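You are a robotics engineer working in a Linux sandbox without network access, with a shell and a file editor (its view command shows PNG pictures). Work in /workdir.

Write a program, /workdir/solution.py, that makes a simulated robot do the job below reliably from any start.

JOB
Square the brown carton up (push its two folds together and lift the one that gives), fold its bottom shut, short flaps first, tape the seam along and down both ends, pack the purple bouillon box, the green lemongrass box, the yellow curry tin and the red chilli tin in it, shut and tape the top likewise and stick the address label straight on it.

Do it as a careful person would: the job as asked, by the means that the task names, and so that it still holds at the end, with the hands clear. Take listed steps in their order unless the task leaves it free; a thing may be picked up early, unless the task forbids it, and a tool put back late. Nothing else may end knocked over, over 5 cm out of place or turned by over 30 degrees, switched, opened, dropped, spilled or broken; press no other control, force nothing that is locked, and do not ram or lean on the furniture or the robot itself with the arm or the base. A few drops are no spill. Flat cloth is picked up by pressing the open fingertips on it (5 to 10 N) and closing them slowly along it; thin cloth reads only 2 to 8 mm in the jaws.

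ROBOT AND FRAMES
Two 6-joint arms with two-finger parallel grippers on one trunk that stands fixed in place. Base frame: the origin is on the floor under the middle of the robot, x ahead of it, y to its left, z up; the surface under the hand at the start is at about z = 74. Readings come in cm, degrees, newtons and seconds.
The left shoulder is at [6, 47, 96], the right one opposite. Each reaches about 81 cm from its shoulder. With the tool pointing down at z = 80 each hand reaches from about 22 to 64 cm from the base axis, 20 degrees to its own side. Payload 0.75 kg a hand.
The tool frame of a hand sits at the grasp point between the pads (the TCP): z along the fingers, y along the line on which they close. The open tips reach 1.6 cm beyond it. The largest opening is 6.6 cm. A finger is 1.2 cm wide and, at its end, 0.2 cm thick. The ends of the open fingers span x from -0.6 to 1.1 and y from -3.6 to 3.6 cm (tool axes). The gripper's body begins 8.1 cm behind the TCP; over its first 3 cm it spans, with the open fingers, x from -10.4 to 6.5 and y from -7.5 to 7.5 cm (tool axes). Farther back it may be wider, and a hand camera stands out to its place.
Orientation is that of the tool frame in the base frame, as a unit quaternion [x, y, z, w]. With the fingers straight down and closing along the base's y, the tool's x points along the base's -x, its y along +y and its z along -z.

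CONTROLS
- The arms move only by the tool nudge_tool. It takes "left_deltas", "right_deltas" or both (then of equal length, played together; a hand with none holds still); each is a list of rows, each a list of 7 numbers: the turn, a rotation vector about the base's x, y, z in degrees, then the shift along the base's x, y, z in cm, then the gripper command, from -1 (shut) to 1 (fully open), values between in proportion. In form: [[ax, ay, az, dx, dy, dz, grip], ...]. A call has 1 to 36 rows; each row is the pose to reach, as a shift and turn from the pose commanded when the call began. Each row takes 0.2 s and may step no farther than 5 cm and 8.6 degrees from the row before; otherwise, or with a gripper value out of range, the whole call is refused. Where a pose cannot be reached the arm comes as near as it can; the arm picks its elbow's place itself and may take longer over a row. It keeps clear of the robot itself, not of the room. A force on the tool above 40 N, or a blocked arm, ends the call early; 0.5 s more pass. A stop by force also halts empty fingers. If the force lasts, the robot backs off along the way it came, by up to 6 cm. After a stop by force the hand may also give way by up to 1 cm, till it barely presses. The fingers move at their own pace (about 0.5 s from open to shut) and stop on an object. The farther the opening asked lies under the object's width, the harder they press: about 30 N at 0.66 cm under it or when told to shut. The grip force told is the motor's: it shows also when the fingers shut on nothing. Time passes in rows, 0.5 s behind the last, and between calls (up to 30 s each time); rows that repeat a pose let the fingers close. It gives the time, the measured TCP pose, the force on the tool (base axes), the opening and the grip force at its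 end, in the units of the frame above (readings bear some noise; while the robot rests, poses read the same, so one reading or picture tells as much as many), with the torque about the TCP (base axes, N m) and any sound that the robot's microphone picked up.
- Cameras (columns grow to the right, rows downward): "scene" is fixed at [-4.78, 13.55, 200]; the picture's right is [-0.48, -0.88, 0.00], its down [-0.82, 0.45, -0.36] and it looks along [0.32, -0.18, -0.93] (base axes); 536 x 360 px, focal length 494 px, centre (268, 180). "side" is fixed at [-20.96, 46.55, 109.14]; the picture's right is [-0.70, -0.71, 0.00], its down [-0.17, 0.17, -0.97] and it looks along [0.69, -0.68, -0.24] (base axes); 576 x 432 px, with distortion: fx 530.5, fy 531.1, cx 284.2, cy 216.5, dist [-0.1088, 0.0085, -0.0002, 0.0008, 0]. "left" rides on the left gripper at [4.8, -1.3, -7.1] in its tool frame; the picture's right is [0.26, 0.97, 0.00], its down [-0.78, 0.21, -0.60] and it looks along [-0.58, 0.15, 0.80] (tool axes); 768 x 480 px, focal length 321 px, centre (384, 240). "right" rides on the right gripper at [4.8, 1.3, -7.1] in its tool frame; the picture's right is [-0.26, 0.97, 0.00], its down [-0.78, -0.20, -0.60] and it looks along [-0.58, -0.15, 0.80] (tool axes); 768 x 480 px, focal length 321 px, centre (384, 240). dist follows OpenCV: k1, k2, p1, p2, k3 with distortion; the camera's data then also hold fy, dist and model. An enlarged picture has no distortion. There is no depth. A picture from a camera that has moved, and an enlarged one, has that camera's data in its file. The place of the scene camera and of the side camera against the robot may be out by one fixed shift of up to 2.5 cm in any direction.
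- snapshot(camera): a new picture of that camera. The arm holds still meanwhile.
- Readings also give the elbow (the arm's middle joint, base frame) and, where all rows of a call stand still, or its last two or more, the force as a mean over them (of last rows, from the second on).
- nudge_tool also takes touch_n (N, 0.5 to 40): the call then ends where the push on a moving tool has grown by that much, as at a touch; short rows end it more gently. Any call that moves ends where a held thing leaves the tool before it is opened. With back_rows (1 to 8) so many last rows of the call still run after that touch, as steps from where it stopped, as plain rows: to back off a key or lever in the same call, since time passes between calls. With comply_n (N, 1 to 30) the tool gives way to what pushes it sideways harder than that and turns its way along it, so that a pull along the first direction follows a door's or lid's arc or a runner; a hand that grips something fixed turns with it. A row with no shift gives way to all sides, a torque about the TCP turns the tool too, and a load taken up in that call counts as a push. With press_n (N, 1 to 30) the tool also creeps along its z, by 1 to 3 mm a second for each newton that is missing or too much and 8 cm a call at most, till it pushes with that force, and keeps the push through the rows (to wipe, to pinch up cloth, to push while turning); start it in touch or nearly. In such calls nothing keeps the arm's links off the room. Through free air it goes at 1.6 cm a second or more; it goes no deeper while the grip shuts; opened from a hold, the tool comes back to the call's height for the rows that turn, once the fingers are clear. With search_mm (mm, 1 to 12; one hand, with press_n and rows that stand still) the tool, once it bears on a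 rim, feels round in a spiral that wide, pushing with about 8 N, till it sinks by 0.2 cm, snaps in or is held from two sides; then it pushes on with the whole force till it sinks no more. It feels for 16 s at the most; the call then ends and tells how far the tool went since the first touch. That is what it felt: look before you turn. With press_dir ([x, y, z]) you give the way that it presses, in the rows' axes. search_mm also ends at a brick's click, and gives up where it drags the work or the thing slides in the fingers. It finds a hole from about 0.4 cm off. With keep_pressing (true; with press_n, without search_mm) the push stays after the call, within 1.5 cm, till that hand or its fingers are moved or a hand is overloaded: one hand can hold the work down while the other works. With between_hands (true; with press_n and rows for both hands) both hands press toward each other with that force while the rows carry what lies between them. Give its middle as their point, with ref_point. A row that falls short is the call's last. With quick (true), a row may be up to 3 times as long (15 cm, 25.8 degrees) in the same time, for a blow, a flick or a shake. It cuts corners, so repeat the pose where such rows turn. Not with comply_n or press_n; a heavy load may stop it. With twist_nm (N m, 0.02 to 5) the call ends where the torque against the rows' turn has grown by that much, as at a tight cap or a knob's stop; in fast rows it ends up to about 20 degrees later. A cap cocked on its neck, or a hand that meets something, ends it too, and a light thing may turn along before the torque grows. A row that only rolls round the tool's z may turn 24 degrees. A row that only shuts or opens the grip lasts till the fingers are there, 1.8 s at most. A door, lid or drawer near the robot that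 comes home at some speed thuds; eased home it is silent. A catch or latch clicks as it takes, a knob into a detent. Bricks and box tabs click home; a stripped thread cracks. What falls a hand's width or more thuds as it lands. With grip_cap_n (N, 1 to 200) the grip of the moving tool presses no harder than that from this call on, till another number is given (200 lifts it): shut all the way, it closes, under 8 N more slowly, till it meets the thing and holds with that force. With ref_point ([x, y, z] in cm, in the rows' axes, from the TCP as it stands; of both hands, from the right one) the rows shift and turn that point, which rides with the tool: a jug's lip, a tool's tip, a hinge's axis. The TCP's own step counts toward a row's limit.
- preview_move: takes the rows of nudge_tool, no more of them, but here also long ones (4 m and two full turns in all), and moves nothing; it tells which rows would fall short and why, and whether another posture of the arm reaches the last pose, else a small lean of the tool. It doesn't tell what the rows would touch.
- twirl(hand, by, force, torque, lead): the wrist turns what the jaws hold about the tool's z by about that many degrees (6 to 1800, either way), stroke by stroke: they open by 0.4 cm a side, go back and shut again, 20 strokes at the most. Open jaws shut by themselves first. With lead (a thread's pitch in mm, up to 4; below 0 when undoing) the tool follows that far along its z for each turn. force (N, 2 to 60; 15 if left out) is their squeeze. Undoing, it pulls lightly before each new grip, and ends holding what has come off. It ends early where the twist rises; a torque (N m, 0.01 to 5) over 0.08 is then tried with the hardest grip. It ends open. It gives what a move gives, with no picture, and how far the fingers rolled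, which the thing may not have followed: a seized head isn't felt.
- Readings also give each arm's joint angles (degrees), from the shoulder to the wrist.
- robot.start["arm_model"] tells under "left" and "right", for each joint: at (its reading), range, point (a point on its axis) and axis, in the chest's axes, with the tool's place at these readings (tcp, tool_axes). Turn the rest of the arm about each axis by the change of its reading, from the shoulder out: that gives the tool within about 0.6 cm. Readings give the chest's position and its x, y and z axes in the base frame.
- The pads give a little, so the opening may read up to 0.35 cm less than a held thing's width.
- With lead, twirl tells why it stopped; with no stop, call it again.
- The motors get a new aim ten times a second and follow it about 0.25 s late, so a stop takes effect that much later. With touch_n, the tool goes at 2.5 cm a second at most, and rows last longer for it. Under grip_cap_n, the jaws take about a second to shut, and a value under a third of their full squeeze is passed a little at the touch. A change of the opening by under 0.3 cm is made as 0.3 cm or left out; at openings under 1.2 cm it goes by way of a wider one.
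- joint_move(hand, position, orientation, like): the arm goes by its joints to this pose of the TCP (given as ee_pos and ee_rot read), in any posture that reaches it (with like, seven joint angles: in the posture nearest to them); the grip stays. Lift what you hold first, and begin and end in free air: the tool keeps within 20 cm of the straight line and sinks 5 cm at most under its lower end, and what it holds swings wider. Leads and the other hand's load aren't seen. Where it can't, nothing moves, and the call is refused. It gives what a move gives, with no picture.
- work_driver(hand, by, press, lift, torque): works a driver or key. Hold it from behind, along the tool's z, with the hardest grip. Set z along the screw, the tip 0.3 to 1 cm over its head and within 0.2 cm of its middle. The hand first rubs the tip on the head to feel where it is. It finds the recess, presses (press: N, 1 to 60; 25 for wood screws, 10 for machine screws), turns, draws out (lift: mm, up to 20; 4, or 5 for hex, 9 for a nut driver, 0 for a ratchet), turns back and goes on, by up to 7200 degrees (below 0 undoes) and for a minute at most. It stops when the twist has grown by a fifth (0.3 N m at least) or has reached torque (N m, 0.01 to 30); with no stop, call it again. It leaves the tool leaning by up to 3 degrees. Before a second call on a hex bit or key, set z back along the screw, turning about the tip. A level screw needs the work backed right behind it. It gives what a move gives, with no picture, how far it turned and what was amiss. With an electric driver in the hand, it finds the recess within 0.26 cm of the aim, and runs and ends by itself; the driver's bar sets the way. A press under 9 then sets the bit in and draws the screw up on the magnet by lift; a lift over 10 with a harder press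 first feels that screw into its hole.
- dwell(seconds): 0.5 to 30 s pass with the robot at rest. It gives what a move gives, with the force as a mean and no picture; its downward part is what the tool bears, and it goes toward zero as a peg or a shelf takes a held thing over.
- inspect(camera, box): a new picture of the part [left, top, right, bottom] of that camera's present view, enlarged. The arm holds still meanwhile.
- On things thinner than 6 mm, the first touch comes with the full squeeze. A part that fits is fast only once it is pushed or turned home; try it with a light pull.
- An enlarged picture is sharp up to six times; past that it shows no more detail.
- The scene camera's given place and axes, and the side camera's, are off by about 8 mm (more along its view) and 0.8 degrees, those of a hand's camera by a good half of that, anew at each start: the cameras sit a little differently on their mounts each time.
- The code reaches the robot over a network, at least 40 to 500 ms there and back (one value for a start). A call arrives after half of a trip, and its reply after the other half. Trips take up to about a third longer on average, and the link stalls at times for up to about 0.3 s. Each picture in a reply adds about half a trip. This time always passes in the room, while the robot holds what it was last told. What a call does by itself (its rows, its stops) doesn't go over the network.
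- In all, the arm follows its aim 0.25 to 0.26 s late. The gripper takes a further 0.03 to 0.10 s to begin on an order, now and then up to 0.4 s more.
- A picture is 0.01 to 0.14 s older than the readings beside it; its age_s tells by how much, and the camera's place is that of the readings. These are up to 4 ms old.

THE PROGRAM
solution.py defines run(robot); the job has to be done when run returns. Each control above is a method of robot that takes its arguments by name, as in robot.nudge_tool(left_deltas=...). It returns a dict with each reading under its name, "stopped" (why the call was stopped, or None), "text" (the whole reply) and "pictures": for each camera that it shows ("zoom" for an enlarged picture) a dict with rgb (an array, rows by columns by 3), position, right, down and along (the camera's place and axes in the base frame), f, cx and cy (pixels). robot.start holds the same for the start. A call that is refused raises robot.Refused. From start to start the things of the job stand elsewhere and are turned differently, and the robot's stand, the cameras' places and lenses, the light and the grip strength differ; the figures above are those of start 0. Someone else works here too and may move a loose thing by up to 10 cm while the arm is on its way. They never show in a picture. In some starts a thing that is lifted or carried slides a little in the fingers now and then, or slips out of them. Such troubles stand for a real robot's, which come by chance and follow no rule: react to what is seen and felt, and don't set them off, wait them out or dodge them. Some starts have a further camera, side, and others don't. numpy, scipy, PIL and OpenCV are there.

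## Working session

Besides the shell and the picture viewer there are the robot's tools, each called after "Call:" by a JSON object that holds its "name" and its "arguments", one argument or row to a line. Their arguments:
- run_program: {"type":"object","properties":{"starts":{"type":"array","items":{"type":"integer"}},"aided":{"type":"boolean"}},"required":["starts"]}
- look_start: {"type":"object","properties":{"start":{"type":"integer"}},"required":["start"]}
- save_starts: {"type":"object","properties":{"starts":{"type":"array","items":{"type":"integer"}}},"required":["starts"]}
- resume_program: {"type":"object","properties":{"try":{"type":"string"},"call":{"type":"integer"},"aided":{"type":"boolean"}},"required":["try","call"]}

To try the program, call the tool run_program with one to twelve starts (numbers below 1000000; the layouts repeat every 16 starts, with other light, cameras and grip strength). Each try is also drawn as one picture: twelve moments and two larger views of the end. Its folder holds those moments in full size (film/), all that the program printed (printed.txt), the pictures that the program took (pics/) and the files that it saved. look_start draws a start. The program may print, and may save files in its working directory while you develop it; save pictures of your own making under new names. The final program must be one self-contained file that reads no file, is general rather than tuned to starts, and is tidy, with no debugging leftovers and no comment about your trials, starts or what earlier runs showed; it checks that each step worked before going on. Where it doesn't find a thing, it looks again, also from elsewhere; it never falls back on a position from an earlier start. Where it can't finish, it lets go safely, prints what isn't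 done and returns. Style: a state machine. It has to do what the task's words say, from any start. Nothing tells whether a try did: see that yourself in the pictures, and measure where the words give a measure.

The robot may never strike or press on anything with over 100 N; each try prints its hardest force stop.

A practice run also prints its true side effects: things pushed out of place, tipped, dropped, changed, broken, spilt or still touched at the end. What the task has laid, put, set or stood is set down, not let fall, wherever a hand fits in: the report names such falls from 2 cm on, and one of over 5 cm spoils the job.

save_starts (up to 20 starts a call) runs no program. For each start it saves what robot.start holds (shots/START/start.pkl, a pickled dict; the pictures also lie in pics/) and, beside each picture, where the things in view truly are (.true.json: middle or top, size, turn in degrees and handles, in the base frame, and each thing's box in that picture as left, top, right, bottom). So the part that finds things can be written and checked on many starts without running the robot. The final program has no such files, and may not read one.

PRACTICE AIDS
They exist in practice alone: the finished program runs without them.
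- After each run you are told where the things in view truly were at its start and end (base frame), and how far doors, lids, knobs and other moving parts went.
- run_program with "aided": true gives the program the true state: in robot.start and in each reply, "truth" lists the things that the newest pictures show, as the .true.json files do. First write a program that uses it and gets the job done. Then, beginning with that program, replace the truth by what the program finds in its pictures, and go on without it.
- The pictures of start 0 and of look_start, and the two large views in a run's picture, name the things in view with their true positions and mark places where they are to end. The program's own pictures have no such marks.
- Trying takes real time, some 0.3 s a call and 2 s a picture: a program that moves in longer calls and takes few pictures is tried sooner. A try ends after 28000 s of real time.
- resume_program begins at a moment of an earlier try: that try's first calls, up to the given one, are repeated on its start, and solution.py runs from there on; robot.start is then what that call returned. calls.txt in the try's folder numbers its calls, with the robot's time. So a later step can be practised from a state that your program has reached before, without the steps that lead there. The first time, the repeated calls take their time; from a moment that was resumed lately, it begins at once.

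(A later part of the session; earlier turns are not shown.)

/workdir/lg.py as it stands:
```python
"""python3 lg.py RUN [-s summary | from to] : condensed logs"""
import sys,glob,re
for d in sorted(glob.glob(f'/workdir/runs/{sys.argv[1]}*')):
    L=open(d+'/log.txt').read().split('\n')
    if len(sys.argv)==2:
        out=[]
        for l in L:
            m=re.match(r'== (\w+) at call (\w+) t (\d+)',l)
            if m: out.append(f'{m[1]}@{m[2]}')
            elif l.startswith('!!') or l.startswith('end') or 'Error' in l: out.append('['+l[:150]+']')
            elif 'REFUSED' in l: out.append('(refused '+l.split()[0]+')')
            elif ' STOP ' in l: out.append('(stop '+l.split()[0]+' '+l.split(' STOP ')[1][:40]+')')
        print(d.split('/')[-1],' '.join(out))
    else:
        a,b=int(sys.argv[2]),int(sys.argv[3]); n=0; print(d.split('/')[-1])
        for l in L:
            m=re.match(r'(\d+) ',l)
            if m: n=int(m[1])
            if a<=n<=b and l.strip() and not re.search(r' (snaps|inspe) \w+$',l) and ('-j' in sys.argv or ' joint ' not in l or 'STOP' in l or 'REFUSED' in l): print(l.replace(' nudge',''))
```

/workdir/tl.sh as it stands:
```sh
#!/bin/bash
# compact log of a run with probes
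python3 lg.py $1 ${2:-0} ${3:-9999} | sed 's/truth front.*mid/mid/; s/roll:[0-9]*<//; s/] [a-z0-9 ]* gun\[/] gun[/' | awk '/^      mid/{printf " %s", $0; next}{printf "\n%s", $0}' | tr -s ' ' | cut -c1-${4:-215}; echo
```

```bash
cd /workdir && grep -n "gun\|GUN\|ROLLER\|HANDLE" src/p3_vision.py src/p4_things.py src/p1_geometry.py | head -30; grep -n "def gun_pose" -A 14 src/p4_things.py; cat devhook.py
```

```text
src/p4_things.py:8:ROLLER, HANDLE = V(14.15, -5.05, 0), V(-5.6, -1.8, 0)
src/p4_things.py:9:GUN_LEVEL = 2.9
src/p4_things.py:33:GUN_RED = alike(drum(3.7, 0.9, 3.7, (2.4, 2.6)), grid((-15.3, -2.4), (-2.85, -0.75), (-1.5, 1.5)))
src/p4_things.py:34:GUN_TAPE = alike(drum(3.7, 0.9, 5.42, (-2.4, 2.4)), drum(*ROLLER[:2], 1.25, (-2.4, 2.4)))
src/p4_things.py:98:    """The goods in the order of packing, the flat carton, the tape gun and the label on its feeder."""
src/p4_things.py:102:    gun = Thing('tape gun', 'red', GUN_RED + Z * GUN_LEVEL,
src/p4_things.py:107:    return goods, flat, gun, label
src/p4_things.py:213:def gun_pose(x, z, lean):
src/p4_things.py:214:    """The hanging gun in the frame of the carton's top: its roller at x and z, its handle leaning to the left."""
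src/p4_things.py:217:    return pose(R, V(x, 0, z) - R @ ROLLER)
213:def gun_pose(x, z, lean):
214-    """The hanging gun in the frame of the carton's top: its roller at x and z, its handle leaning to the left."""
215-    along = tilt(X, lean)
216-    R = np.column_stack([along, np.cross(-Y, along), -Y])
217-    return pose(R, V(x, 0, z) - R @ ROLLER)


# ---- development hook (not part of the final program)
import sys as _sys, os as _os, pickle as _pk, glob as _glob, re as _re, traceback as _tb, time as _time, builtins as _bi
np.set_printoptions(precision=1, suppress=True, linewidth=220)
_log = open('log.txt', 'w', buffering=1)
def LOG(*a): _bi.print(*a, file=_log)
def print(*a): LOG('!!', *a); _bi.print(*a)
def _where():
    f, out = _sys._getframe(1), []
    while f:
        s = f.f_locals.get('self')
        if isinstance(s, Bench) and f.f_code.co_name not in ('run', 'g', '<lambda>', '<listcomp>', '<dictcomp>', '<genexpr>'): out.append(f'{f.f_code.co_name}:{f.f_lineno}')
        f = f.f_back
    return '<'.join(out[:1] + out[1:][-1:])
def _drawn(view, solids, colour):
    im = np.ascontiguousarray(view.rgb[..., ::-1]); S = view.local(np.array(solids))
    for uv, W in view.outlines(S).values(): cv2.polylines(im, [np.round(np.clip(uv, -1e5, 1e5) * 8).astype(np.int32)], True, (255, 200, 0), 1, cv2.LINE_AA, 3)
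    r = view.rim(S)
    if r:
        st = np.maximum(r[4], .9); f, g, h = find_edges(view.tint(colour), view.hidden(colour), r[2], r[3] * st[:, None], 5); hit = g & (np.abs(f * st / r[4]) < 3)
        for p, a, b in zip(r[2], hit, h):
            if a or not b: cv2.circle(im, tuple(np.round(p).astype(int).tolist()), 2, (0, 255, 0) if a else (0, 0, 255), -1)
    return im
class _Tap:
    def __init__(s, robot): s.robot, s.start, s.Refused, s.n, s.job, s.truth, s.move, s.t, s.fits = robot, robot.start, robot.Refused, 0, None, {}, None, 0, 0
    def __getattr__(s, name):
        def call(**k):
            s.n += 1
            try: r = getattr(s.robot, name)(**k)
            except s.Refused as e: LOG(s.n, _where(), name, 'REFUSED', str(e)[:200]); s.n -= DEV.get('refused', 0); raise
            s.t = r.get('time_s', s.t)
            if 'right_moment' in r: s.last = r
            if 'truth' in r: s.truth = {t['name']: t for t in r['truth']}
            line = f"{s.n} {s.t:.0f}s {_where()} {name[:5]}"
            if name in ('nudge_tool', 'joint_move', 'dwell'):
                s.move = s.n, r['time_s'], r['right_ee_pos']
                for a in s.job.hands.arms:
                    if a.side + '_deltas' in k or k.get('hand') == a.side:
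                        a.read(r)
                        line += f" {a.side[0].upper()}{len(k.get(a.side + '_deltas', []))} tip{a.tip} " + (f"lag{a.lag} a{gap(a.goal, a.pose)[1]:.0f} F{a.force.round()} w{a.width:.2f}" + (f" M{(s.job.box.pose[:3, :3].T @ a.moment).round()}" if 'tape' in _where() and a.side == 'right' else '') if name != 'joint_move' else f'q{a.q.round()}')
                text = r['text']; extra = _re.findall(r'(?:heard|sound)[^\n]*', text) + [l for l in text.split('\n') if 'short' in l]
                line += ''.join(' | ' + x[:200] for x in extra) + (f" STOP {r['stopped']}" if r['stopped'] else '')
            else: line += ' ' + k.get('camera', '')
            LOG(_re.sub(r'\[ +', '[', _re.sub(r' +', ' ', line)).replace('. ', ' ').replace('.]', ']'))
            if name == 'nudge_tool' and _where().split('<')[-1].split(':')[0] in DEV.get('probe', ()):
                cv2.imwrite(f'f{s.n:03d}_probe.jpg', s.inspect(camera='scene', box=[160, 70, 428, 250])['pictures']['zoom']['rgb'][..., ::-1]); LOG('      ' + _true_box() + ''.join(f" gun{at(inv(s.job.box.pose @ pose(p=Z * s.job.box.top)), v['centre'])}" for n, v in s.truth.items() if n == 'red tape gun' and 'tape' in _where()))
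            return r
        return call
def _true_box():
    t = _tap.truth
    if 'brown carton' not in t: return ''
    c = t['brown carton']; out = f"truth front{V(*c['centre'])} yaw {c['yaw']} tilt {c['tilt']}"
    if 'brown carton back wall' in t: out += f" mid{(V(*c['centre']) + t['brown carton back wall']['centre']) / 2}"
    return out + ' ' + ' '.join(n.split()[2][0] + f"{v['now']:.0f}" for n, v in sorted(t.items()) if n.startswith('brown carton ') and 'now' in v and ('top' if _tap.job.box and _tap.job.box.upright else 'bottom') in n) + ''.join(f" sq{v['now']:.0f}" for n, v in t.items() if n == 'brown carton left wall')
_fit = Fit.__init__
def _fit2(self, views, colour, model, *a, **k):
    _fit(self, views, colour, model, *a, **k); _tap.fits += 1; tag = f'{_tap.n:03d}_{_tap.fits:03d}'
    line = f'    fit {tag} {colour} share {self.share:.2f} n {self.count}'
    if len(self.x) < 20:
        line += f' x{self.x} sd {np.sqrt(np.trace(self.cov[:2, :2])):.2f}'
        T = _tap.truth
        if colour == 'tape': S = model(self.x); line += f' roll {S[0].mean(0)} roller {S[1].mean(0)}'
        if colour == 'card': line += '\n      ' + _true_box()
        for n, v in T.items():
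            if colour != 'card' and (n.startswith(colour) and 'gun' not in n or colour in ('red', 'tape') and n == 'red tape gun' or colour == 'paper' and 'label' in n) and 'centre' in v: line += f" | {n.split()[-1]} {v['centre']} {v.get('yaw')} t{v.get('tilt')}"
    LOG(_re.sub(r'\[ +', '[', _re.sub(r'(?<=\S) +', ' ', line)))
    if len(self.x) < 20 or self.share < 0.8:
        for i, v in enumerate(views): cv2.imwrite(f'f{tag}_{i}.jpg', _drawn(v, model(self.x), colour), [cv2.IMWRITE_JPEG_QUALITY, 80])
Fit.__init__ = _fit2
_bfit = Box.fit
def _bfit2(self, views, *a, **k):
    before = self.state.copy(); r = _bfit(self, views, *a, **k)
    if _tap.truth:
        _pk.dump(dict(where=_where(), before=before, state=self.state, upright=self.upright, ok=r, truth=_tap.truth, q=[a.q for a in _tap.job.hands.arms], w=[a.width for a in _tap.job.hands.arms],
                  views=[dict(png=cv2.imencode('.png', v.rgb)[1], f=v.f, centre=v.centre, camera=v.camera, name=v.arm.side if v.arm else 'scene', white=_tap.job.eyes.white[v.arm.side if v.arm else 'scene']) for v in views]), open(f'box_{_tap.n:03d}.pkl', 'wb'))
    return r
Box.fit = _bfit2
_cov = coverage
def coverage(view, points, aside):
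    r = _cov(view, points, aside); im = np.ascontiguousarray(view.rgb[..., ::-1]); LOG('    coverage', r)
    for p in view.pixel(points): cv2.circle(im, tuple(np.round(np.clip(p, -1e4, 1e4)).astype(int).tolist()), 1, (255, 0, 0), -1)
    cv2.imwrite(f'f{_tap.n:03d}_cov.jpg', im); return r
class _P(_pk.Pickler):
    def persistent_id(s, o): return 'robot' if o is _tap else o.__name__ if isinstance(o, type) and globals().get(o.__name__) is o else None
class _U(_pk.Unpickler):
    def persistent_load(s, p): return _tap if p == 'robot' else globals()[p]
class _Stop(Exception): pass
def _state(name, f):
    def g(self):
        LOG(f'== {name} at call {_tap.move and _tap.move[0]} t {_tap.t:.0f} cpu {_time.process_time():.0f}')
        if _tap.move:
            with open(f'job_{_tap.move[1]:.1f}_{name}.pkl', 'wb') as h:
                _pk.dump((_tap.move, name), h); o = self.eyes.overview; keep = dict(o.__dict__)
                for k in ('rgb', 'light', 'hue', 'chroma', 'dark'): o.__dict__.pop(k, None)
                _P(h).dump(self); o.__dict__.update(keep)
        if name == DEV.get('stop') or (name, self.done) == DEV.get('stop'): raise _Stop
        try: return f(self)
        except Trouble:
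            LOG('   ', ' '.join(f'{x.name}:{x.lineno}' for x in _tb.extract_tb(_sys.exc_info()[2])[1:])); self.troubled = getattr(self, 'troubled', 0) + 1
            for cam in ('scene', 'left', 'right') if DEV.get('shots', 1) else ():
                cv2.imwrite(f'f{_tap.n + 1:03d}_trouble_{cam}.jpg', (self.eyes.scene(grid((25, 60), (-35, 5), (80, 80))) if cam == 'scene' else self.eyes.hand(getattr(self, cam))).rgb[..., ::-1])
            LOG('      ' + _true_box())
            if self.troubled > DEV.get('troubles', 99): LOG('!!', name, _sys.exc_info()[1]); _bi.print(name, _sys.exc_info()[1]); raise _Stop
            raise
    return g
for _n in DEV_STATES: setattr(Job, _n, _state(_n, getattr(Job, _n)))
def run(robot):
    global _tap
    _tap = _Tap(robot); t = robot.start['time_s']; state = 'survey'
    if t > 0:
        hits = []
        for p in sorted(_glob.glob(f'/workdir/runs/{DEV["src"]}*/job_*.pkl'), key=lambda p: -_os.path.getmtime(p)):
            move, name = _pk.load(open(p, 'rb'))
            if move[0] == DEV['call'] and DEV.get('state', name) == name: hits.append(p)
        h = open(hits[-1], 'rb'); _tap.move, state = _pk.load(h); job = _U(h).load(); _tap.n = _tap.move[0]; job.troubled = 0; LOG('resumed', hits[-1], np.subtract(_tap.move[2], robot.start['right_ee_pos']))
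        for a in job.hands.arms: a.read(robot.start)
        state = DEV.get('then', state); exec(DEV.get('fix', ''), globals(), dict(job=job))
    else: job = Job(_tap)
    _tap.job = job
    try: job.run(state)
    except _Stop: LOG('stopped')
    except Exception: LOG(_tb.format_exc()); _bi.print(_tb.format_exc()[-400:])
    LOG(f'end t {_tap.t:.0f} cpu {_time.process_time():.0f}')
```

```bash
cd /workdir && ./tl.sh 093_start34 205 241 230; ./tl.sh 093_start32 275 302 230
```

```text
093_start34
 fit 207_054 red share 0.95 n 90 x[45.9 -49.1 -6.5] sd 0.08 | tin [46.4, 19.6, 75.8] -160.0 t0 | gun [46.1, -48.7, 76.9] -6.0 t0
208 306s fetch_gun:1626 R8 tip[40.1 -50.2 75.4] lag[-0 -0 0] a0 F[2 1 3] w6.56
209 308s fetch_gun:1627 R2 tip[40.1 -50.2 75.3] lag[-0 -0 0.1] a1 F[3 0 6] w2.21
210 315s fetch_gun:1632 R36 tip[53.7 -33.9 112.3] lag[-0 0.1 0.9] a2 F[12 1 1] w2.17
211 317s fetch_gun:1632 R3 tip[55.5 -31 112 ] lag[-0.1 0.1 1.1] a2 F[11 0 -1] w2.17
212 319s fetch_gun:1635 R6 tip[58.9 -29.8 112 ] lag[-0 0.2 0.8] a1 F[-12 -2 -9] w2.17
 fit 214_055 tape share 0.42 n 87 x[0.7 -0.3 -0.1 2.5 15.6 3.6] sd 0.16 roll [57.2 -34.8 103.6] roller [50.1 -32.2 94.3] | gun [57.8, -32.4, 107.1] -148.0 t73
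215 322s fetch_gun:1635 R8 tip[59.1 -28.9 112.2] lag[-0.1 0.1 1.5] a2 F[12 0 -1] w2.17
 fit 217_056 tape share 0.42 n 86 x[-0.1 -0.3 0.2 -1.3 -0. 0.1] sd 0.14 roll [59.5 -32.1 102.9] roller [53.7 -27.8 93.2] | gun [59.0, -30.5, 106.8] 165.0 t88
== tape at call 215 t 322 cpu 13
218 324s tape:1682 L3 tip[36.8 -13.5 92.4] lag[-0.5 1.1 -4.8] a5 F[-1 5 24] w4.49
219 326s tape:1683 R10 tip[62.2 -32.3 104 ] lag[0.1 0.3 1.1] a1 F[-11 1 -5] w2.17 M[-11 -26 -10]
220 328s tape:1684 R3 tip[61.2 -31.1 102.4] lag[0 0.1 1.7] a2 F[14 -1 -6] w2.17 M[-10 -5 17]
221 330s tape:1684 R7 tip[59.5 -29.8 103.4] lag[-0.9 2.5 1.3] a6 F[17 -4 -5] w2.35 M[-0 -117 21] | heard: rip
 felt 6.698966565828726 push 8.5 lag [-2.3 1.4 1.3]
222 331s tape:1684 R2 tip[59.4 -29.6 103 ] lag[-1 2.7 1.4] a6 F[13 -5 -5] w2.41 M[-7 -132 -5]
 felt 7.800466784302029 push 9.5 lag [-2.5 1.4 1.4]
223 333s tape:1685 R6 tip[59.4 -29.2 105.6] lag[-1 2.3 1.5] a6 F[7 -4 -10] w2.42 M[16 -117 -8]
224 340s tape:1686 R30 tip[49.9 -21.5 114.3] lag[0 -0.1 1 ] a1 F[10 4 -1] w2.17 M[-4 22 11]
225 345s tape:1687 R22 tip[43 -16.2 113.2] lag[-0 0.4 -1 ] a1 F[6 2 8] w2.17 M[-3 -3 9] | heard: snap
226 348s tape:1690 L13 tip[37.2 -5.2 98.4] lag[-0.1 0.1 0.1] a0 F[4 -11 -0] w6.59
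229 355s tape:1693 L12 tip[41.3 -8.1 89 ] lag[0.2 0.8 -2.8] a3 F[-2 4 18] w6.60 | heard: rip
230 361s tape:1694 R27 tip[33.4 -8.4 114.6] lag[0.1 0.3 0.4] a1 F[-0 -1 -9] w2.17 M[23 13 7] | heard: rip, rip, rip
231 364s tape:1695 R14 tip[19.4 3.5 104.5] lag[0 0.2 0.7] a2 F[1 1 -1] w2.17 M[-10 42 2]
232 367s tape:1696 R11 tip[19.4 3.6 103.6] lag[0.1 0.1 0.7] a2 F[2 -8 -5] w2.20 M[7 36 19] | heard: rip
233 369s tape:1697 R3 tip[19.3 3.5 101.9] lag[0.1 0.2 0.9] a2 F[1 -3 -2] w2.20 M[-2 43 13]
234 371s tape:1697 R7 tip[21 2.7 102.3] lag[2.6 -0.8 0.8] a5 F[-7 13 -5] w2.30 M[-5 97 -14] | heard: rip
 felt 4.158163489681044 push 8.5 lag [2.5 1. 0.8]
235 372s tape:1697 R2 tip[21.1 2.8 102.4] lag[2.9 -1 0.6] a5 F[-8 13 -4] w2.32 M[-3 105 -17]
 felt 4.772164506749348 push 9.5 lag [2.9 1. 0.6]
236 373s tape:1697 R2 tip[21.3 2.7 102.1] lag[3 -1.1 0.7] a6 F[-6 8 -2] w2.33 M[-10 110 8]
 felt 5.254729989591518 push 10.5 lag [3. 1.1 0.7]
237 375s tape:1698 R5 tip[21.6 2.6 100.5] lag[3.2 -1.1 0.2] a6 F[-8 6 1] w2.38 M[0 102 -16] | heard: rip
238 377s tape:1700 R9 tip[25.6 -0.7 103.4] lag[0.5 -0.1 0.7] a3 F[-1 10 -5] w2.38 M[15 52 -6] | heard: snap
239 379s tape:1705 R8 tip[21.4 2 110.2] lag[0 0 0.8] a2 F[1 -8 -5] w2.38 M[16 30 17]
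240 381s tape:1706 L6 tip[45.2 -3.2 96.1] lag[-0.4 -0.1 0.4] a0 F[1 -0 -5] w6.59
== return_gun at call 240 t 381 cpu 13


093_start32
275 348s fetch_gun:1632 R3 tip[55.7 -30 112 ] lag[-0.1 0 1 ] a2 F[10 0 -1] w2.18
276 349s fetch_gun:1635 R6 tip[59.3 -28.8 111.8] lag[-0.2 0.1 0.9] a1 F[-12 -1 -9] w2.18
 fit 278_071 tape share 0.55 n 116 x[0.5 -0.5 0.4 -2.2 -7.9 0.2] sd 0.15 roll [60.5 -30.4 102.8] roller [55.7 -24.8 93.3] | gun [59.6, -30.0, 106.6] 91.0 t97
279 352s fetch_gun:1635 R6 tip[58.8 -28.5 112.5] lag[-0.1 0.1 0.8] a1 F[-11 -2 -11] w2.18
 fit 281_072 tape share 0.57 n 121 x[-0.1 -0.2 0.1 -0.7 0.1 0.2] sd 0.13 roll [59.7 -31.2 103.5] roller [54.2 -26.7 93.8] | gun [58.8, -30.4, 107.4] 154.0 t89
== tape at call 279 t 352 cpu 16
282 353s tape:1682 L3 tip[37.3 -12.9 92.5] lag[-0.5 1.1 -4.9] a5 F[-1 1 24] w4.54
283 356s tape:1683 R10 tip[62.1 -31.7 103 ] lag[-0.1 0.3 1.1] a1 F[-15 0 -8] w2.18 M[5 -29 -14]
284 357s tape:1684 R3 tip[61 -30.7 101.9] lag[-0.2 0.2 1.7] a2 F[19 0 -3] w2.18 M[-18 -3 16]
285 359s tape:1684 R7 tip[59.7 -30 102.6] lag[-1.4 3.3 1.7] a5 F[23 -4 -3] w2.29 M[-25 -170 7] | heard: rip
 felt 10.220869540093645 push 8.5 lag [-3.2 1.6 1.7]
286 360s tape:1685 R6 tip[59.6 -29.9 105.8] lag[-1.4 3.2 1.3] a5 F[-8 -4 -9] w2.29 M[1 -171 -18] | heard: rip
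287 367s tape:1686 R30 tip[49.9 -21.1 113.7] lag[-0.1 -0.1 1 ] a1 F[9 4 -1] w2.18 M[1 22 4] | heard: rip
288 372s tape:1687 R22 tip[43.3 -15.8 112.5] lag[-0.3 0.5 -1 ] a1 F[6 4 9] w2.18 M[-36 -1 8] | heard: rip, rip
289 375s tape:1690 L13 tip[37.7 -4.5 98.9] lag[-0.1 -0.1 -0.4] a1 F[4 -11 1] w6.59
292 381s tape:1693 L12 tip[41.9 -6.9 89 ] lag[0 0.7 -2.8] a3 F[-4 5 18] w6.59
293 387s tape:1694 R27 tip[33.6 -7.5 113.6] lag[-0 -0 0.7] a1 F[-4 -8 -9] w2.18 M[24 10 3] | heard: rip, rip, rip, rip
294 391s tape:1695 R14 tip[19.8 4.1 104.1] lag[0.1 0.1 0.8] a2 F[0 0 -1] w2.18 M[-9 33 -21]
295 394s tape:1696 R11 tip[19.7 4.3 103.1] lag[0.2 -0.1 1 ] a1 F[0 -6 -5] w2.22 M[6 24 -6] | heard: rip
296 395s tape:1697 R3 tip[19.7 4.2 102 ] lag[0.1 -0 0.7] a1 F[-1 1 -2] w2.22 M[9 18 -17]
297 397s tape:1697 R7 tip[21.1 3.3 101.2] lag[2.8 -0.9 1.5] a4 F[-7 17 -6] w2.27 M[-27 146 -23] | heard: rip
 felt 10.638101323098066 push 8.5 lag [2.8 1.1 1.5]
298 398s tape:1698 R4 tip[21.1 3.3 100.6] lag[2.8 -1 0.6] a4 F[-8 5 1] w2.29 M[-26 100 -30]
299 400s tape:1700 R9 tip[24.9 0.4 103.4] lag[0.8 -0.5 0.9] a2 F[-2 14 -4] w2.27 M[20 40 -5] | heard: rip, snap
300 402s tape:1705 R8 tip[21.5 2.7 110.1] lag[0.3 -0.1 1 ] a2 F[2 -11 -7] w2.26 M[1 49 14]
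301 404s tape:1706 L6 tip[45.4 -2.1 96.4] lag[-0.1 -0.1 0.1] a0 F[2 -2 -4] w6.59
== return_gun at call 301 t 404 cpu 16
```

```bash
cd /workdir && ./tl.sh 093_start39 414 448 230; ./tl.sh 093_start38 601 633 230
```

```text
093_start39
414 579s fetch_gun:1632 R21 tip[55.9 -30.3 111.8] lag[0 0.1 1.2] a2 F[11 1 -1] w2.19
415 581s fetch_gun:1635 R6 tip[59.5 -29.2 112 ] lag[-0.1 0.2 0.8] a1 F[-11 -1 -9] w2.19
 fit 417_102 tape share 0.50 n 115 x[1.2 -0.3 0.7 -4.6 -12.3 -2.4] sd 0.15 roll [60.9 -30.2 102.4] roller [56.5 -24.2 92.9] | gun [59.6, -30.5, 106.1] 78.0 t101
418 584s fetch_gun:1635 R7 tip[59.8 -28.8 113 ] lag[-0.2 0.1 0.8] a1 F[-13 -3 -12] w2.19
 fit 420_103 tape share 0.55 n 113 x[-0.1 -0.2 0.1 -0. 0.3 0.7] sd 0.15 roll [59.9 -31.6 103.6] roller [54.6 -26.9 93.9] | gun [59.1, -31.1, 107.5] 155.0 t88
== tape at call 418 t 584 cpu 37
421 586s tape:1682 L3 tip[37 -12.3 92.3] lag[-0.3 1.3 -4.4] a5 F[-0 0 22] w6.60
422 588s tape:1683 R10 tip[63.2 -32.2 103.5] lag[-0.2 0.4 0.9] a1 F[-7 0 -4] w2.19 M[9 -23 -9]
423 590s tape:1684 R3 tip[61.8 -30.9 101.8] lag[0.1 0.1 2.1] a2 F[7 0 -6] w2.19 M[-1 3 10]
424 592s tape:1684 R7 tip[60.6 -30 103.4] lag[-1.2 3 1.7] a3 F[16 -4 -4] w2.37 M[-2 -156 -3] | heard: rip
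 felt 9.251623370019304 push 8.5 lag [-2.9 1.5 1.7]
425 594s tape:1685 R5 tip[60.7 -29.8 106.2] lag[-1.3 2.9 1.1] a3 F[-12 -4 -9] w2.37 M[8 -131 -7] | heard: rip
426 600s tape:1686 R30 tip[51 -21.1 114.2] lag[-0.1 0.1 0.9] a2 F[10 5 2] w2.19 M[-13 23 3] | heard: rip
427 605s tape:1687 R22 tip[45.8 -17.4 112.5] lag[-1.6 2.2 -0.5] a4 F[10 -1 3] w2.46 M[-2 -123 12] | heard: rip
428 608s tape:1690 L13 tip[37.9 -3.8 99.3] lag[-0.2 0.1 -0.4] a1 F[4 -11 -0] w6.60
431 615s tape:1693 L12 tip[42.8 -6.7 89 ] lag[0.1 0.6 -2.8] a3 F[-2 6 17] w6.60
432 621s tape:1694 R27 tip[35 -7 114.3] lag[-0 0 0.5] a1 F[-4 -8 -9] w2.16 M[25 10 3] | heard: snap, rip, rip, rip
433 625s tape:1695 R14 tip[20.9 5.4 105.1] lag[0.2 -0 0.2] a2 F[-0 0 3] w2.19 M[-14 -31 -8] | heard: rip
434 628s tape:1696 R11 tip[21.4 5.3 104.2] lag[-0.3 0 -0 ] a2 F[1 -13 0] w2.21 M[5 -66 22] | heard: rip, rip
435 629s tape:1697 R3 tip[21 5.3 102.8] lag[0.1 0 0 ] a4 F[-2 4 6] w2.28 M[-15 -90 -17]
436 631s tape:1697 R7 tip[25 3.3 101.7] lag[0.1 0 1.1] a2 F[-1 11 -4] w2.25 M[-10 -6 -28] | heard: rip
 felt 6.683274376747789 push 8.5 lag [0.1 0.1 1.1]
437 632s tape:1697 R3 tip[25.4 3.2 102.6] lag[0.1 0 1.2] a1 F[-1 5 -6] w2.19 M[-4 9 -18]
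 felt 7.40977537235514 push 9.5 lag [0.1 0.1 1.2]
438 633s tape:1697 R2 tip[25.8 3 102.7] lag[0.2 -0 1.2] a1 F[-1 14 -4] w2.19 M[-5 16 -23]
 felt 7.84834425004786 push 10.5 lag [0.1 0.1 1.2]
439 635s tape:1698 R5 tip[25.9 2.9 101.6] lag[0 0.1 0 ] a3 F[-0 2 4] w2.19 M[-17 -61 -10] | heard: rip
440 638s tape:1700 R9 tip[28 0.6 105.8] lag[-0.5 0.1 -1.3] a5 F[2 10 8] w2.37 M[27 -180 7] | heard: rip
441 639s tape:1700 R6 tip[29.3 -0.9 107.7] lag[0 0 -2] a5 F[-2 8 13] w2.39 M[14 -176 -17]
442 641s tape:1700 R6 tip[31.3 -2.6 109.3] lag[0.1 -0 -2.6] a6 F[-0 6 17] w2.46 M[23 -184 -5]
443 643s tape:1700 R6 tip[33.3 -4.4 110.9] lag[0.1 0 -3.6] a7 F[-0 7 22] w2.48 M[13 -174 -15] | heard: rip
 tape:1704 mid[ 37.6 -11.8 86.6] b90 f90 l91 r96 sq87
!! tape: the blade did not cut the tape
447 652s lay_gun:1719<let_go:1243 R36 tip[46.4 -49.3 114.2] lag[-0.2 0.1 0.4] a1 F[12 0 4] w2.19 | heard: rip, snap
448 657s lay_gun:1719<let_go:1243 R24 tip[39.4 -54.3 98 ] lag[0.3 0.1 0.4] a1 F[8 -2 -3] w2.19


093_start38
601 833s fetch_gun:1632 R8 tip[53.7 -30 105.2] lag[0.3 0.1 0.6] a1 F[10 2 -2] w2.17
602 834s fetch_gun:1635 R6 tip[57.4 -29.4 104.4] lag[0.2 0.3 1.1] a2 F[-9 -1 -7] w2.17
 fit 604_124 tape share 0.37 n 85 x[0.3 -0.7 0.9 -3.2 -3.2 -1.8] sd 0.18 roll [58.3 -31.6 95. ] roller [53.5 -26.2 85.4] | gun [57.0, -31.4, 98.7] 95.0 t94
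605 836s fetch_gun:1635 R5 tip[56.8 -29.1 105.2] lag[0.2 0.1 1.1] a1 F[3 1 -9] w2.17
 fit 607_125 tape share 0.38 n 86 x[0. -0.2 -0.1 -1.6 -0.5 -0.8] sd 0.17 roll [57.5 -31.8 96. ] roller [52.6 -26.7 86.3] | gun [56.2, -31.4, 99.7] 116.0 t91
== tape at call 605 t 836 cpu 45
608 838s tape:1682 L3 tip[35.1 -12.3 85 ] lag[1.5 2.6 -4.8] a6 F[-8 6 27] w4.38
609 841s tape:1683 R10 tip[59.8 -32.7 96.2] lag[0.3 0.4 1 ] a1 F[-11 1 -5] w2.17 M[3 -30 -13]
610 842s tape:1684 R3 tip[58.8 -31.5 95.5] lag[0.2 0.2 1 ] a2 F[13 -0 -5] w2.17 M[-14 -5 17]
611 844s tape:1684 R7 tip[58.1 -30.2 95.9] lag[-1.1 3.1 0.7] a5 F[15 -4 -5] w2.35 M[14 -154 -9] | heard: rip
 felt 8.771557975504688 push 8.5 lag [-3. 1.2 0.7]
612 845s tape:1685 R5 tip[58 -30.1 97.9] lag[-1 3 1] a5 F[7 -4 -10] w2.38 M[34 -136 -15] | heard: rip
613 852s tape:1686 R31 tip[49.5 -21.2 107.1] lag[-0.2 0.8 0.4] a1 F[9 3 -1] w2.17 M[-0 -5 -1] | heard: rip
614 857s tape:1687 R22 tip[46 -16.7 104.9] lag[-2.6 3 -0.6] a9 F[5 -10 1] w2.52 M[73 -204 24]
615 860s tape:1690 L13 tip[38.1 -2.9 91.4] lag[0.3 0.3 -0.2] a0 F[3 -9 -2] w6.58
618 867s tape:1693 L12 tip[44.4 -4.8 81.6] lag[-0.7 0.3 -2.7] a3 F[-9 12 20] w6.61
619 873s tape:1694 R27 tip[36.7 -6.1 106 ] lag[-1.5 1.4 1 ] a4 F[5 -4 -12] w2.67 M[55 -82 58]
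620 876s tape:1695 R14 tip[24.6 8.5 98.3] lag[-1.6 0.4 -0.8] a4 F[6 -10 9] w2.20 M[25 -110 50]
621 879s tape:1696 R12 tip[27.2 7.9 96.5] lag[-4.2 0.9 -1.1] a5 F[12 -11 9] w2.20 M[76 -164 180]
622 880s tape:1697 R3 tip[27.2 8.1 95.7] lag[-4.2 0.8 -1.7] a6 F[12 5 12] w2.23 M[67 -188 157]
623 882s tape:1697 R7 tip[27 6.7 94.1] lag[-0.2 -0.2 -0.9] a5 F[1 17 2] w2.23 M[7 -124 39]
 felt 5.34734021541622 push 8.5 lag [-0. -0.2 -0.9]
624 883s tape:1697 R3 tip[27.1 6.5 94.2] lag[0.1 -0.2 -0.2] a4 F[1 15 -0] w2.23 M[6 -86 49]
 felt 8.379770334576643 push 9.5 lag [ 0.2 -0.1 -0.2]
625 885s tape:1698 R4 tip[27.2 6.4 93 ] lag[-0 -0.1 -0.6] a5 F[-0 3 8] w2.29 M[5 -138 17]
626 887s tape:1700 R10 tip[29.2 3.8 98.1] lag[-0.7 0.1 -2 ] a8 F[2 11 10] w2.38 M[43 -238 17]
627 889s tape:1700 R6 tip[30.3 2.3 100.1] lag[-0.2 -0.2 -2.7] a9 F[-0 9 13] w2.41 M[46 -245 1]
628 891s tape:1700 R6 tip[31.7 0.7 101.8] lag[0.1 -0.5 -3.5] a9 F[-2 8 17] w2.49 M[44 -237 -3]
629 893s tape:1700 R6 tip[33.4 -1.1 103.3] lag[0.3 -0.7 -4.4] a10 F[-1 7 21] w2.58 M[49 -232 -5]
 tape:1704
 truth front[43.6 0.1 79.2] yaw -74.0 tilt 90 b44 f90 l94 r96
!! tape: the blade did not cut the tape
633 901s lay_gun:1719<let_go:1243 R36 tip[44.6 -41 114 ] lag[-0 0 0.3] a0 F[12 2 2] w2.17 | heard: snap
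```

```bash
cd /workdir && ls runs/093_start38 | grep "^f\(59\|60\|61\|62\|63\)" ; ls runs/093_start39 | grep "^f\(37\|41\|42\|43\|44\)"; ./tl.sh 093_start38 575 594 230; cat mont.py
```

```text
f592_121_0.jpg
f592_121_1.jpg
f594_122_0.jpg
f597_123_0.jpg
f604_124_0.jpg
f604_124_1.jpg
f607_125_0.jpg
f607_125_1.jpg
f630_trouble_scene.jpg
f631_trouble_left.jpg
f632_trouble_right.jpg
f375_094_0.jpg
f375_094_1.jpg
f410_101_0.jpg
f417_102_0.jpg
f417_102_1.jpg
f420_103_0.jpg
f420_103_1.jpg
f444_trouble_scene.jpg
f445_trouble_left.jpg
f446_trouble_right.jpg

093_start38
 fit 580_119 card share 0.81 n 463 x[40.1 -13.7 -49.9 92.7 -29. 93.1 -21. 89. 90. 90. 90. 89.9] sd 0.04 mid[39.9 -13.8 79.2] b-26 f-25 l92 r96 sq87
581 796s long_flaps:1575 L6 tip[43.9 -3.4 89 ] lag[0.1 -0 0.2] a0 F[-5 5 2] w4.99 R6 tip[29.9 -24.7 87.2] lag[-0.1 0 -0.2] a0 F[-4 -4 -1] w6.61
582 797s long_flaps:1576 L2 tip[43.9 -3.5 89.1] lag[0 0.1 0.2] a0 F[-6 5 -0] w0.23
583 798s long_flaps:1579 L2 tip[43.9 -3.5 89.1] lag[0 0.1 0.2] a0 F[-5 5 1] w0.23
584 803s long_flaps:1580 R23 tip[38.1 -18.3 83.3] lag[-0.8 -0.1 -0.6] a2 F[3 1 8] w6.61
 fit 586_120 card share 0.44 n 162 x[41.5 -13.1 -48.1 92.2 87.5 92.7 23.3 89. 90. 90. 90. 89.9] sd 0.04 mid[41.5 -13. 79.2] b87 f-20 l92 r95
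587 807s long_flaps:1585 L16 tip[40 -7 87] lag[-1.9 -1.3 0.1] a3 F[-1 14 3] w0.23 R16 tip[37.9 -18.4 83 ] lag[-0.6 -0.1 -0.4] a1 F[2 -1 9] w6.61
588 811s long_flaps:1588 L15 tip[35 -12.1 85 ] lag[1.6 2.3 -3.6] a5 F[-4 -2 20] w4.38
589 812s long_flaps:1591 R5 tip[35.2 -20.5 93 ] lag[-0.2 0.1 -0.3] a1 F[-1 0 -6] w6.61
 fit 592_121 card share 0.77 n 243 x[41.2 -13.2 -48.1 93.3 91.1 86.8 94.4 90. 90. 90. 90. 89.9] sd 0.04 mid[41.1 -13.2 79.2] b90 f76 l92 r96 sq87
== fetch_gun at call 590 t 815 cpu 45
 fit 594_122 red share 0.87 n 118 x[43.8 -40.7 0.7] sd 0.05 | tin [38.2, -16.3, 79.9] 67.0 t0

import sys,cv2,numpy as np
def mont(files,out,cols=2,w=768,label=True):
    ims=[]
    for f in files:
        i=cv2.imread(f) if isinstance(f,str) else f
        i=cv2.resize(i,(w,int(i.shape[0]*w/i.shape[1])),interpolation=cv2.INTER_AREA if i.shape[1]>w else cv2.INTER_CUBIC)
        if label and isinstance(f,str): cv2.putText(i,f.split('/')[-1][:-4],(3,14),0,0.5,(0,255,255),1)
        ims.append(i)
    rows=[]
    for r in range(0,len(ims),cols):
        row=ims[r:r+cols]; h=max(i.shape[0] for i in row)
        row=[np.pad(i,((0,h-i.shape[0]),(0,0),(0,0))) for i in row]+[np.zeros((h,w,3),np.uint8)]*(cols-len(row))
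        rows.append(np.hstack(row))
    cv2.imwrite(out,np.vstack(rows))
if __name__=='__main__':
    mont(sys.argv[3:],'/workdir/tmp/m.png',int(sys.argv[1]),int(sys.argv[2]))
```

```bash
cd /workdir && python3 mont.py 2 700 runs/093_start38/f592_121_0.jpg runs/093_start38/f592_121_1.jpg runs/093_start38/f607_125_0.jpg runs/093_start39/f420_103_0.jpg runs/093_start39/f444_trouble_scene.jpg runs/093_start39/f445_trouble_left.jpg; ./tl.sh 093_start39 360 380 230
```

```text
093_start39
 fit 361_092 card share 0.71 n 312 x[39.9 -14.7 -46.1 89.1 -2.2 98.4 -1.8 90.1 1.4 0.7 2.6 1.2] sd 0.04 mid[39.8 -14.9 86.6] b-4 f-1 l88 r96 sq88
362 496s long_flaps:1569 L1 tip[29.6 -5.1 101.2] lag[-0 -0.1 -0.5] a0 F[2 -4 2] w4.99 R1 tip[36.1 -22.4 103.7] lag[-0.2 0.2 -0.1] a1 F[1 -0 -4] w6.60
 fit 369_093 card share 0.89 n 550 x[39.8 -14.6 -46.1 88.3 -1.9 99.9 -2.5 89.8 1.7 -3.9 2.6 2.1] sd 0.03 mid[39.8 -14.9 86.6] b-4 f-1 l88 r96 sq88
370 507s long_flaps:1575 L6 tip[42 -5.6 96.7] lag[0.2 -0.1 0.3] a1 F[-5 8 -1] w4.99 R6 tip[31.6 -24.3 96 ] lag[-0.1 -0 -0.1] a0 F[-3 -4 -1] w6.60
371 508s long_flaps:1576 L2 tip[42.2 -5.6 96.7] lag[-0 -0.1 0.3] a1 F[-6 8 -0] w0.25
372 509s long_flaps:1579 L2 tip[42.2 -5.6 96.7] lag[-0 -0.1 0.2] a1 F[-4 7 -0] w0.25
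373 514s long_flaps:1580 R21 tip[37.5 -19.1 90.7] lag[-0.5 -0 -0.7] a2 F[4 2 8] w6.60
 fit 375_094 card share 0.85 n 333 x[40.7 -14.3 -45.5 88.4 85.7 98.3 1.5 86.8 6.1 -4.1 2.6 2.3] sd 0.04 mid[40.6 -14.6 86.6] b-3 f84 l89 r96 sq89
376 518s long_flaps:1585 L13 tip[40.3 -8.6 94.4] lag[-1.5 -0.8 0 ] a2 F[-2 11 2] w0.28 R13 tip[38.3 -19 90.4] lag[-0.3 0.1 -0.3] a1 F[-4 -5 3] w6.60
377 521s long_flaps:1588 L15 tip[37.9 -12.1 92.3] lag[-0.5 1.1 -3.5] a4 F[2 -6 18] w4.51
378 523s long_flaps:1591 R5 tip[35.7 -21 99.9] lag[0.1 0 0.1] a0 F[1 0 -4] w6.60
```

View /workdir/tmp/m.png

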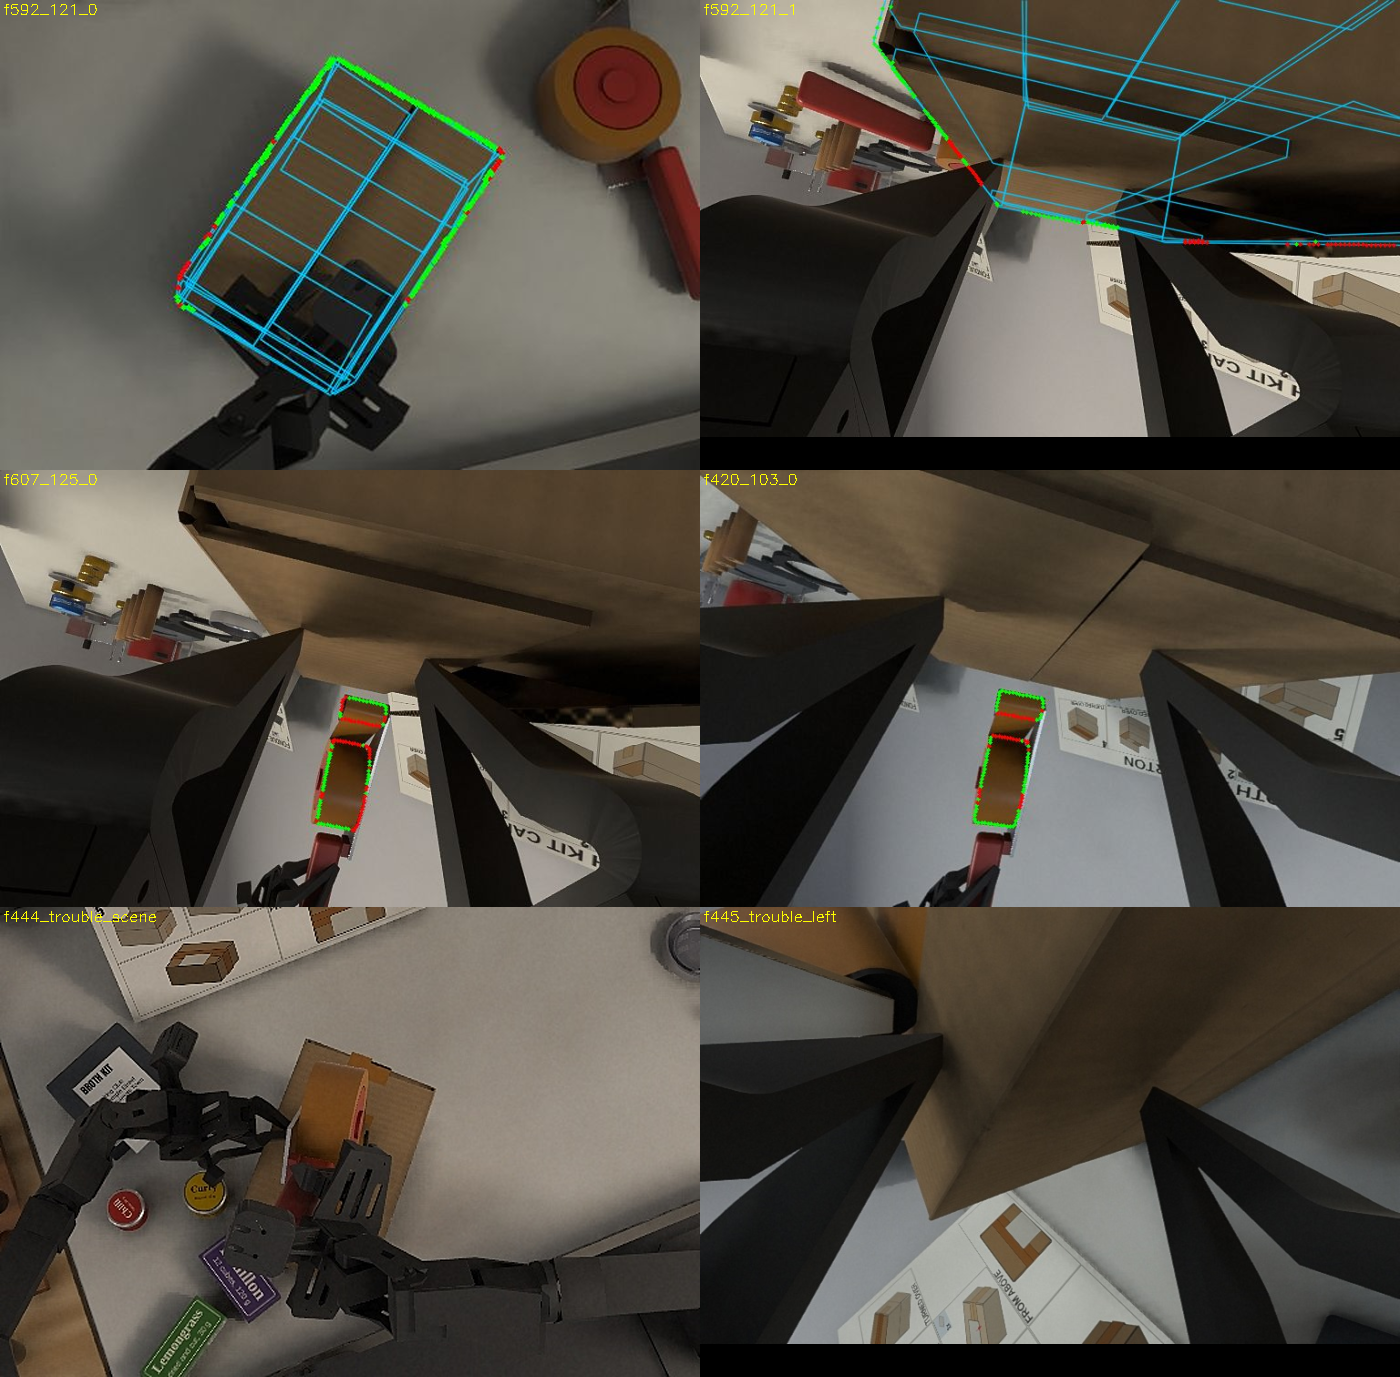

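```bash
cd /workdir && ./tl.sh 093_start36 223 249 200 | grep -v "fit "; ./tl.sh 093_start36 594 620 200 | grep -v "fit "; ls runs/093_start36 | grep cov; python3 mont.py 3 520 $(ls runs/093_start36/*cov.jpg | head -6)
```

```text
093_start36
223 424s fetch_gun:1635 R9 tip[58.6 -28.9 112.4] lag[-0 -0.1 1.3] a2 F[11 0 -3] w2.16
== tape at call 223 t 424 cpu 15
226 428s tape:1682 L3 tip[36.9 -13.6 92.2] lag[-0.5 1 -4.6] a5 F[-2 2 22] w4.51
227 431s tape:1683 R10 tip[62 -32.1 103.9] lag[0.2 0 1.1] a2 F[-11 1 -4] w2.16 M[-13 -25 -11]
228 432s tape:1684 R3 tip[60.9 -31.1 102.6] lag[0.1 -0 1.5] a2 F[12 -1 -6] w2.16 M[-8 -8 25]
229 435s tape:1684 R7 tip[59.3 -29.9 103.5] lag[-0.9 2.4 1.1] a6 F[14 -5 -5] w2.35 M[-14 -114 27] | heard: rip
 felt 6.362997203273886 push 8.5 lag [-2.2 1.3 1.1]
230 436s tape:1684 R2 tip[59.2 -29.7 103.4] lag[-1 2.6 0.8] a6 F[7 -5 -0] w2.39 M[-13 -112 20]
 felt 6.329379825268919 push 9.5 lag [-2.4 1.4 0.8]
231 438s tape:1684 R2 tip[59 -29.5 103 ] lag[-1 2.8 0.9] a6 F[7 -6 -0] w2.46 M[-6 -119 19]
 felt 6.851008156855826 push 10.5 lag [-2.6 1.5 0.9]
232 440s tape:1685 R6 tip[58.9 -28.9 105.2] lag[-1 2.6 1.4] a8 F[6 -3 -10] w2.48 M[10 -136 -16] | heard: rip
233 447s tape:1686 R31 tip[49.7 -21.6 114.5] lag[0 -0.1 0.8] a1 F[9 2 -2] w2.16 M[-1 25 14] | heard: rip
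234 453s tape:1687 R22 tip[42.9 -16.2 113.3] lag[-0 0.3 -1.1] a2 F[6 1 7] w2.16 M[-11 12 12] | heard: rip, rip, rip, rip
235 456s tape:1690 L13 tip[37.4 -5.4 98.6] lag[-0.3 0.1 -0.1] a0 F[4 -12 -1] w6.60
238 464s tape:1693 L12 tip[41.5 -7.9 88.9] lag[0.1 0.7 -2.7] a3 F[-2 4 18] w6.60
239 470s tape:1694 R27 tip[33.3 -8.2 114.3] lag[0.1 0.1 0.7] a1 F[1 -0 -9] w2.16 M[11 13 8] | heard: rip, rip, rip
240 474s tape:1695 R14 tip[19.3 3.7 104.2] lag[0.1 0 0.8] a2 F[1 1 -1] w2.16 M[-11 44 6]
241 478s tape:1696 R11 tip[19.2 3.5 103.6] lag[0.2 0.2 0.7] a1 F[2 -8 -4] w2.19 M[-2 32 23] | heard: rip
242 479s tape:1697 R3 tip[19.1 3.5 102.2] lag[0.3 0.2 0.7] a2 F[-0 1 -0] w2.19 M[-8 39 -7]
243 482s tape:1697 R7 tip[20.8 2.7 102.3] lag[2.7 -0.8 0.5] a5 F[-7 12 -4] w2.30 M[2 93 -17] | heard: rip
 felt 4.1676925244242575 push 8.5 lag [2.6 1.1 0.5]
244 483s tape:1697 R2 tip[20.9 2.7 102.4] lag[2.9 -1 0.3] a6 F[-6 6 0] w2.30 M[10 86 -18]
 felt 3.609412254394699 push 9.5 lag [2.9 1.1 0.3]
245 484s tape:1697 R2 tip[21.4 2.7 102.1] lag[2.9 -1.1 0.3] a6 F[-7 6 1] w2.37 M[3 96 -12]
 felt 4.510109529946731 push 10.5 lag [2.9 1. 0.3]
246 487s tape:1698 R5 tip[21.6 2.6 100 ] lag[3 -1.1 0.2] a6 F[-7 6 2] w2.39 M[-12 108 10] | heard: rip
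247 490s tape:1700 R10 tip[25.2 -0.6 103.5] lag[0.8 -0.2 0.6] a2 F[-2 11 -6] w2.42 M[20 26 -4] | heard: snap
248 492s tape:1705 R9 tip[21.2 2 109.9] lag[0.2 0.1 1 ] a2 F[0 -8 -7] w2.39 M[10 28 16]
249 495s tape:1706 L6 tip[45.2 -3.3 96.1] lag[-0.3 0.1 0.3] a0 F[8 -7 -2] w6.60
== return_gun at call 249 t 495 cpu 15


093_start36
594 1142s fetch_gun:1635 R7 tip[58.4 -29.6 105.7] lag[0.1 0.1 0.8] a1 F[11 1 -4] w2.16
== tape at call 594 t 1142 cpu 42
597 1145s tape:1682 L3 tip[38.1 -12.5 84.8] lag[-0.7 1.3 -4.5] a5 F[-3 5 24] w4.46
598 1148s tape:1683 R10 tip[61.6 -33.1 96.5] lag[0.2 0.1 0.8] a2 F[-9 1 -3] w2.16 M[-9 -26 -9]
599 1150s tape:1684 R3 tip[60.5 -31.9 95.6] lag[0.2 -0 1 ] a1 F[12 -1 -7] w2.16 M[-3 -9 22]
600 1152s tape:1684 R7 tip[59.5 -30.8 96.3] lag[-0.8 2.8 0.6] a5 F[16 -6 -5] w2.35 M[0 -108 10] | heard: rip
 felt 5.836714080133687 push 8.5 lag [-2.6 1.3 0.6]
601 1153s tape:1684 R2 tip[59.5 -30.5 95.8] lag[-1 3 0.6] a6 F[6 -5 0] w2.39 M[-6 -120 6] | heard: snap, rip
 felt 6.745408920023708 push 9.5 lag [-2.8 1.3 0.6]
602 1155s tape:1684 R2 tip[59.5 -30.4 95.9] lag[-1.2 3.2 0.7] a6 F[11 -6 -3] w2.42 M[3 -129 5]
 felt 7.231530050248815 push 10.5 lag [-3.1 1.4 0.7]
603 1157s tape:1685 R6 tip[59.2 -29.7 98.6] lag[-1.1 3 0.7] a8 F[6 -5 -11] w2.48 M[16 -143 -23] | heard: snap, rip
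604 1164s tape:1686 R30 tip[50.3 -21.2 107 ] lag[0.3 0 0.4] a1 F[10 4 -4] w2.16 M[-7 27 9] | heard: rip
605 1170s tape:1687 R22 tip[44.5 -15.1 105.9] lag[-0.2 0.4 -1.7] a2 F[6 2 7] w2.16 M[-14 5 4] | heard: rip, rip, rip
606 1173s tape:1690 L13 tip[39.1 -4 91.3] lag[-0.2 -0 -0.1] a0 F[5 -11 -2] w6.55
609 1181s tape:1693 L12 tip[43.9 -6.6 81.5] lag[-0.1 0.6 -2.6] a3 F[-13 14 20] w6.60
610 1187s tape:1694 R27 tip[35.9 -6.1 106.5] lag[-0 0.2 0.5] a1 F[0 1 -10] w2.16 M[12 10 13] | heard: rip, rip, rip
611 1191s tape:1695 R14 tip[23 7 96] lag[0.1 0.4 1.1] a2 F[0 -6 -2] w2.16 M[-7 51 7]
612 1194s tape:1696 R11 tip[23 7.2 96.7] lag[0.2 0.2 0.6] a2 F[-0 -10 -2] w2.25 M[8 28 16]
613 1196s tape:1697 R3 tip[23 7.1 95.2] lag[0.1 0.3 0.7] a2 F[-1 2 -1] w2.25 M[-2 35 -17]
614 1198s tape:1697 R7 tip[24.5 5.9 95.1] lag[2.5 -0.8 0.5] a5 F[-5 14 -7] w2.32 M[-1 95 -25]
 felt 4.541104965456842 push 8.5 lag [2.3 1.3 0.5]
615 1200s tape:1697 R2 tip[24.5 5.9 95.1] lag[2.8 -1 0.3] a5 F[-6 6 1] w2.35 M[-3 90 -17]
 felt 4.113411934688023 push 9.5 lag [2.6 1.4 0.3]
616 1201s tape:1697 R2 tip[24.6 5.9 95 ] lag[3.2 -1.1 0.2] a5 F[-6 8 2] w2.37 M[-4 92 -29]
 felt 4.332199596369134 push 10.5 lag [3. 1.5 0.2]
617 1203s tape:1698 R5 tip[25.1 5.9 92.5] lag[3 -1.3 0.3] a5 F[-6 6 0] w2.42 M[-8 104 -20]
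618 1206s tape:1700 R10 tip[28.7 2.2 96.5] lag[0.5 0 0.4] a2 F[1 11 -7] w2.44 M[18 23 -12] | heard: snap
619 1209s tape:1705 R8 tip[24.8 5.6 102.9] lag[0.1 -0 0.8] a2 F[0 -10 -5] w2.30 M[13 34 16]
620 1211s tape:1706 L6 tip[47.8 -2.3 89 ] lag[-0.1 -0.1 0.1] a0 F[-2 1 -4] w6.55
== return_gun at call 620 t 1211 cpu 43

f261_cov.jpg
f265_cov.jpg
f269_cov.jpg
f632_cov.jpg
f636_cov.jpg
f640_cov.jpg
f704_cov.jpg
f708_cov.jpg
f712_cov.jpg
f776_cov.jpg
f780_cov.jpg
f784_cov.jpg
f848_cov.jpg
f852_cov.jpg
f856_cov.jpg
f919_cov.jpg
f923_cov.jpg
f927_cov.jpg
```

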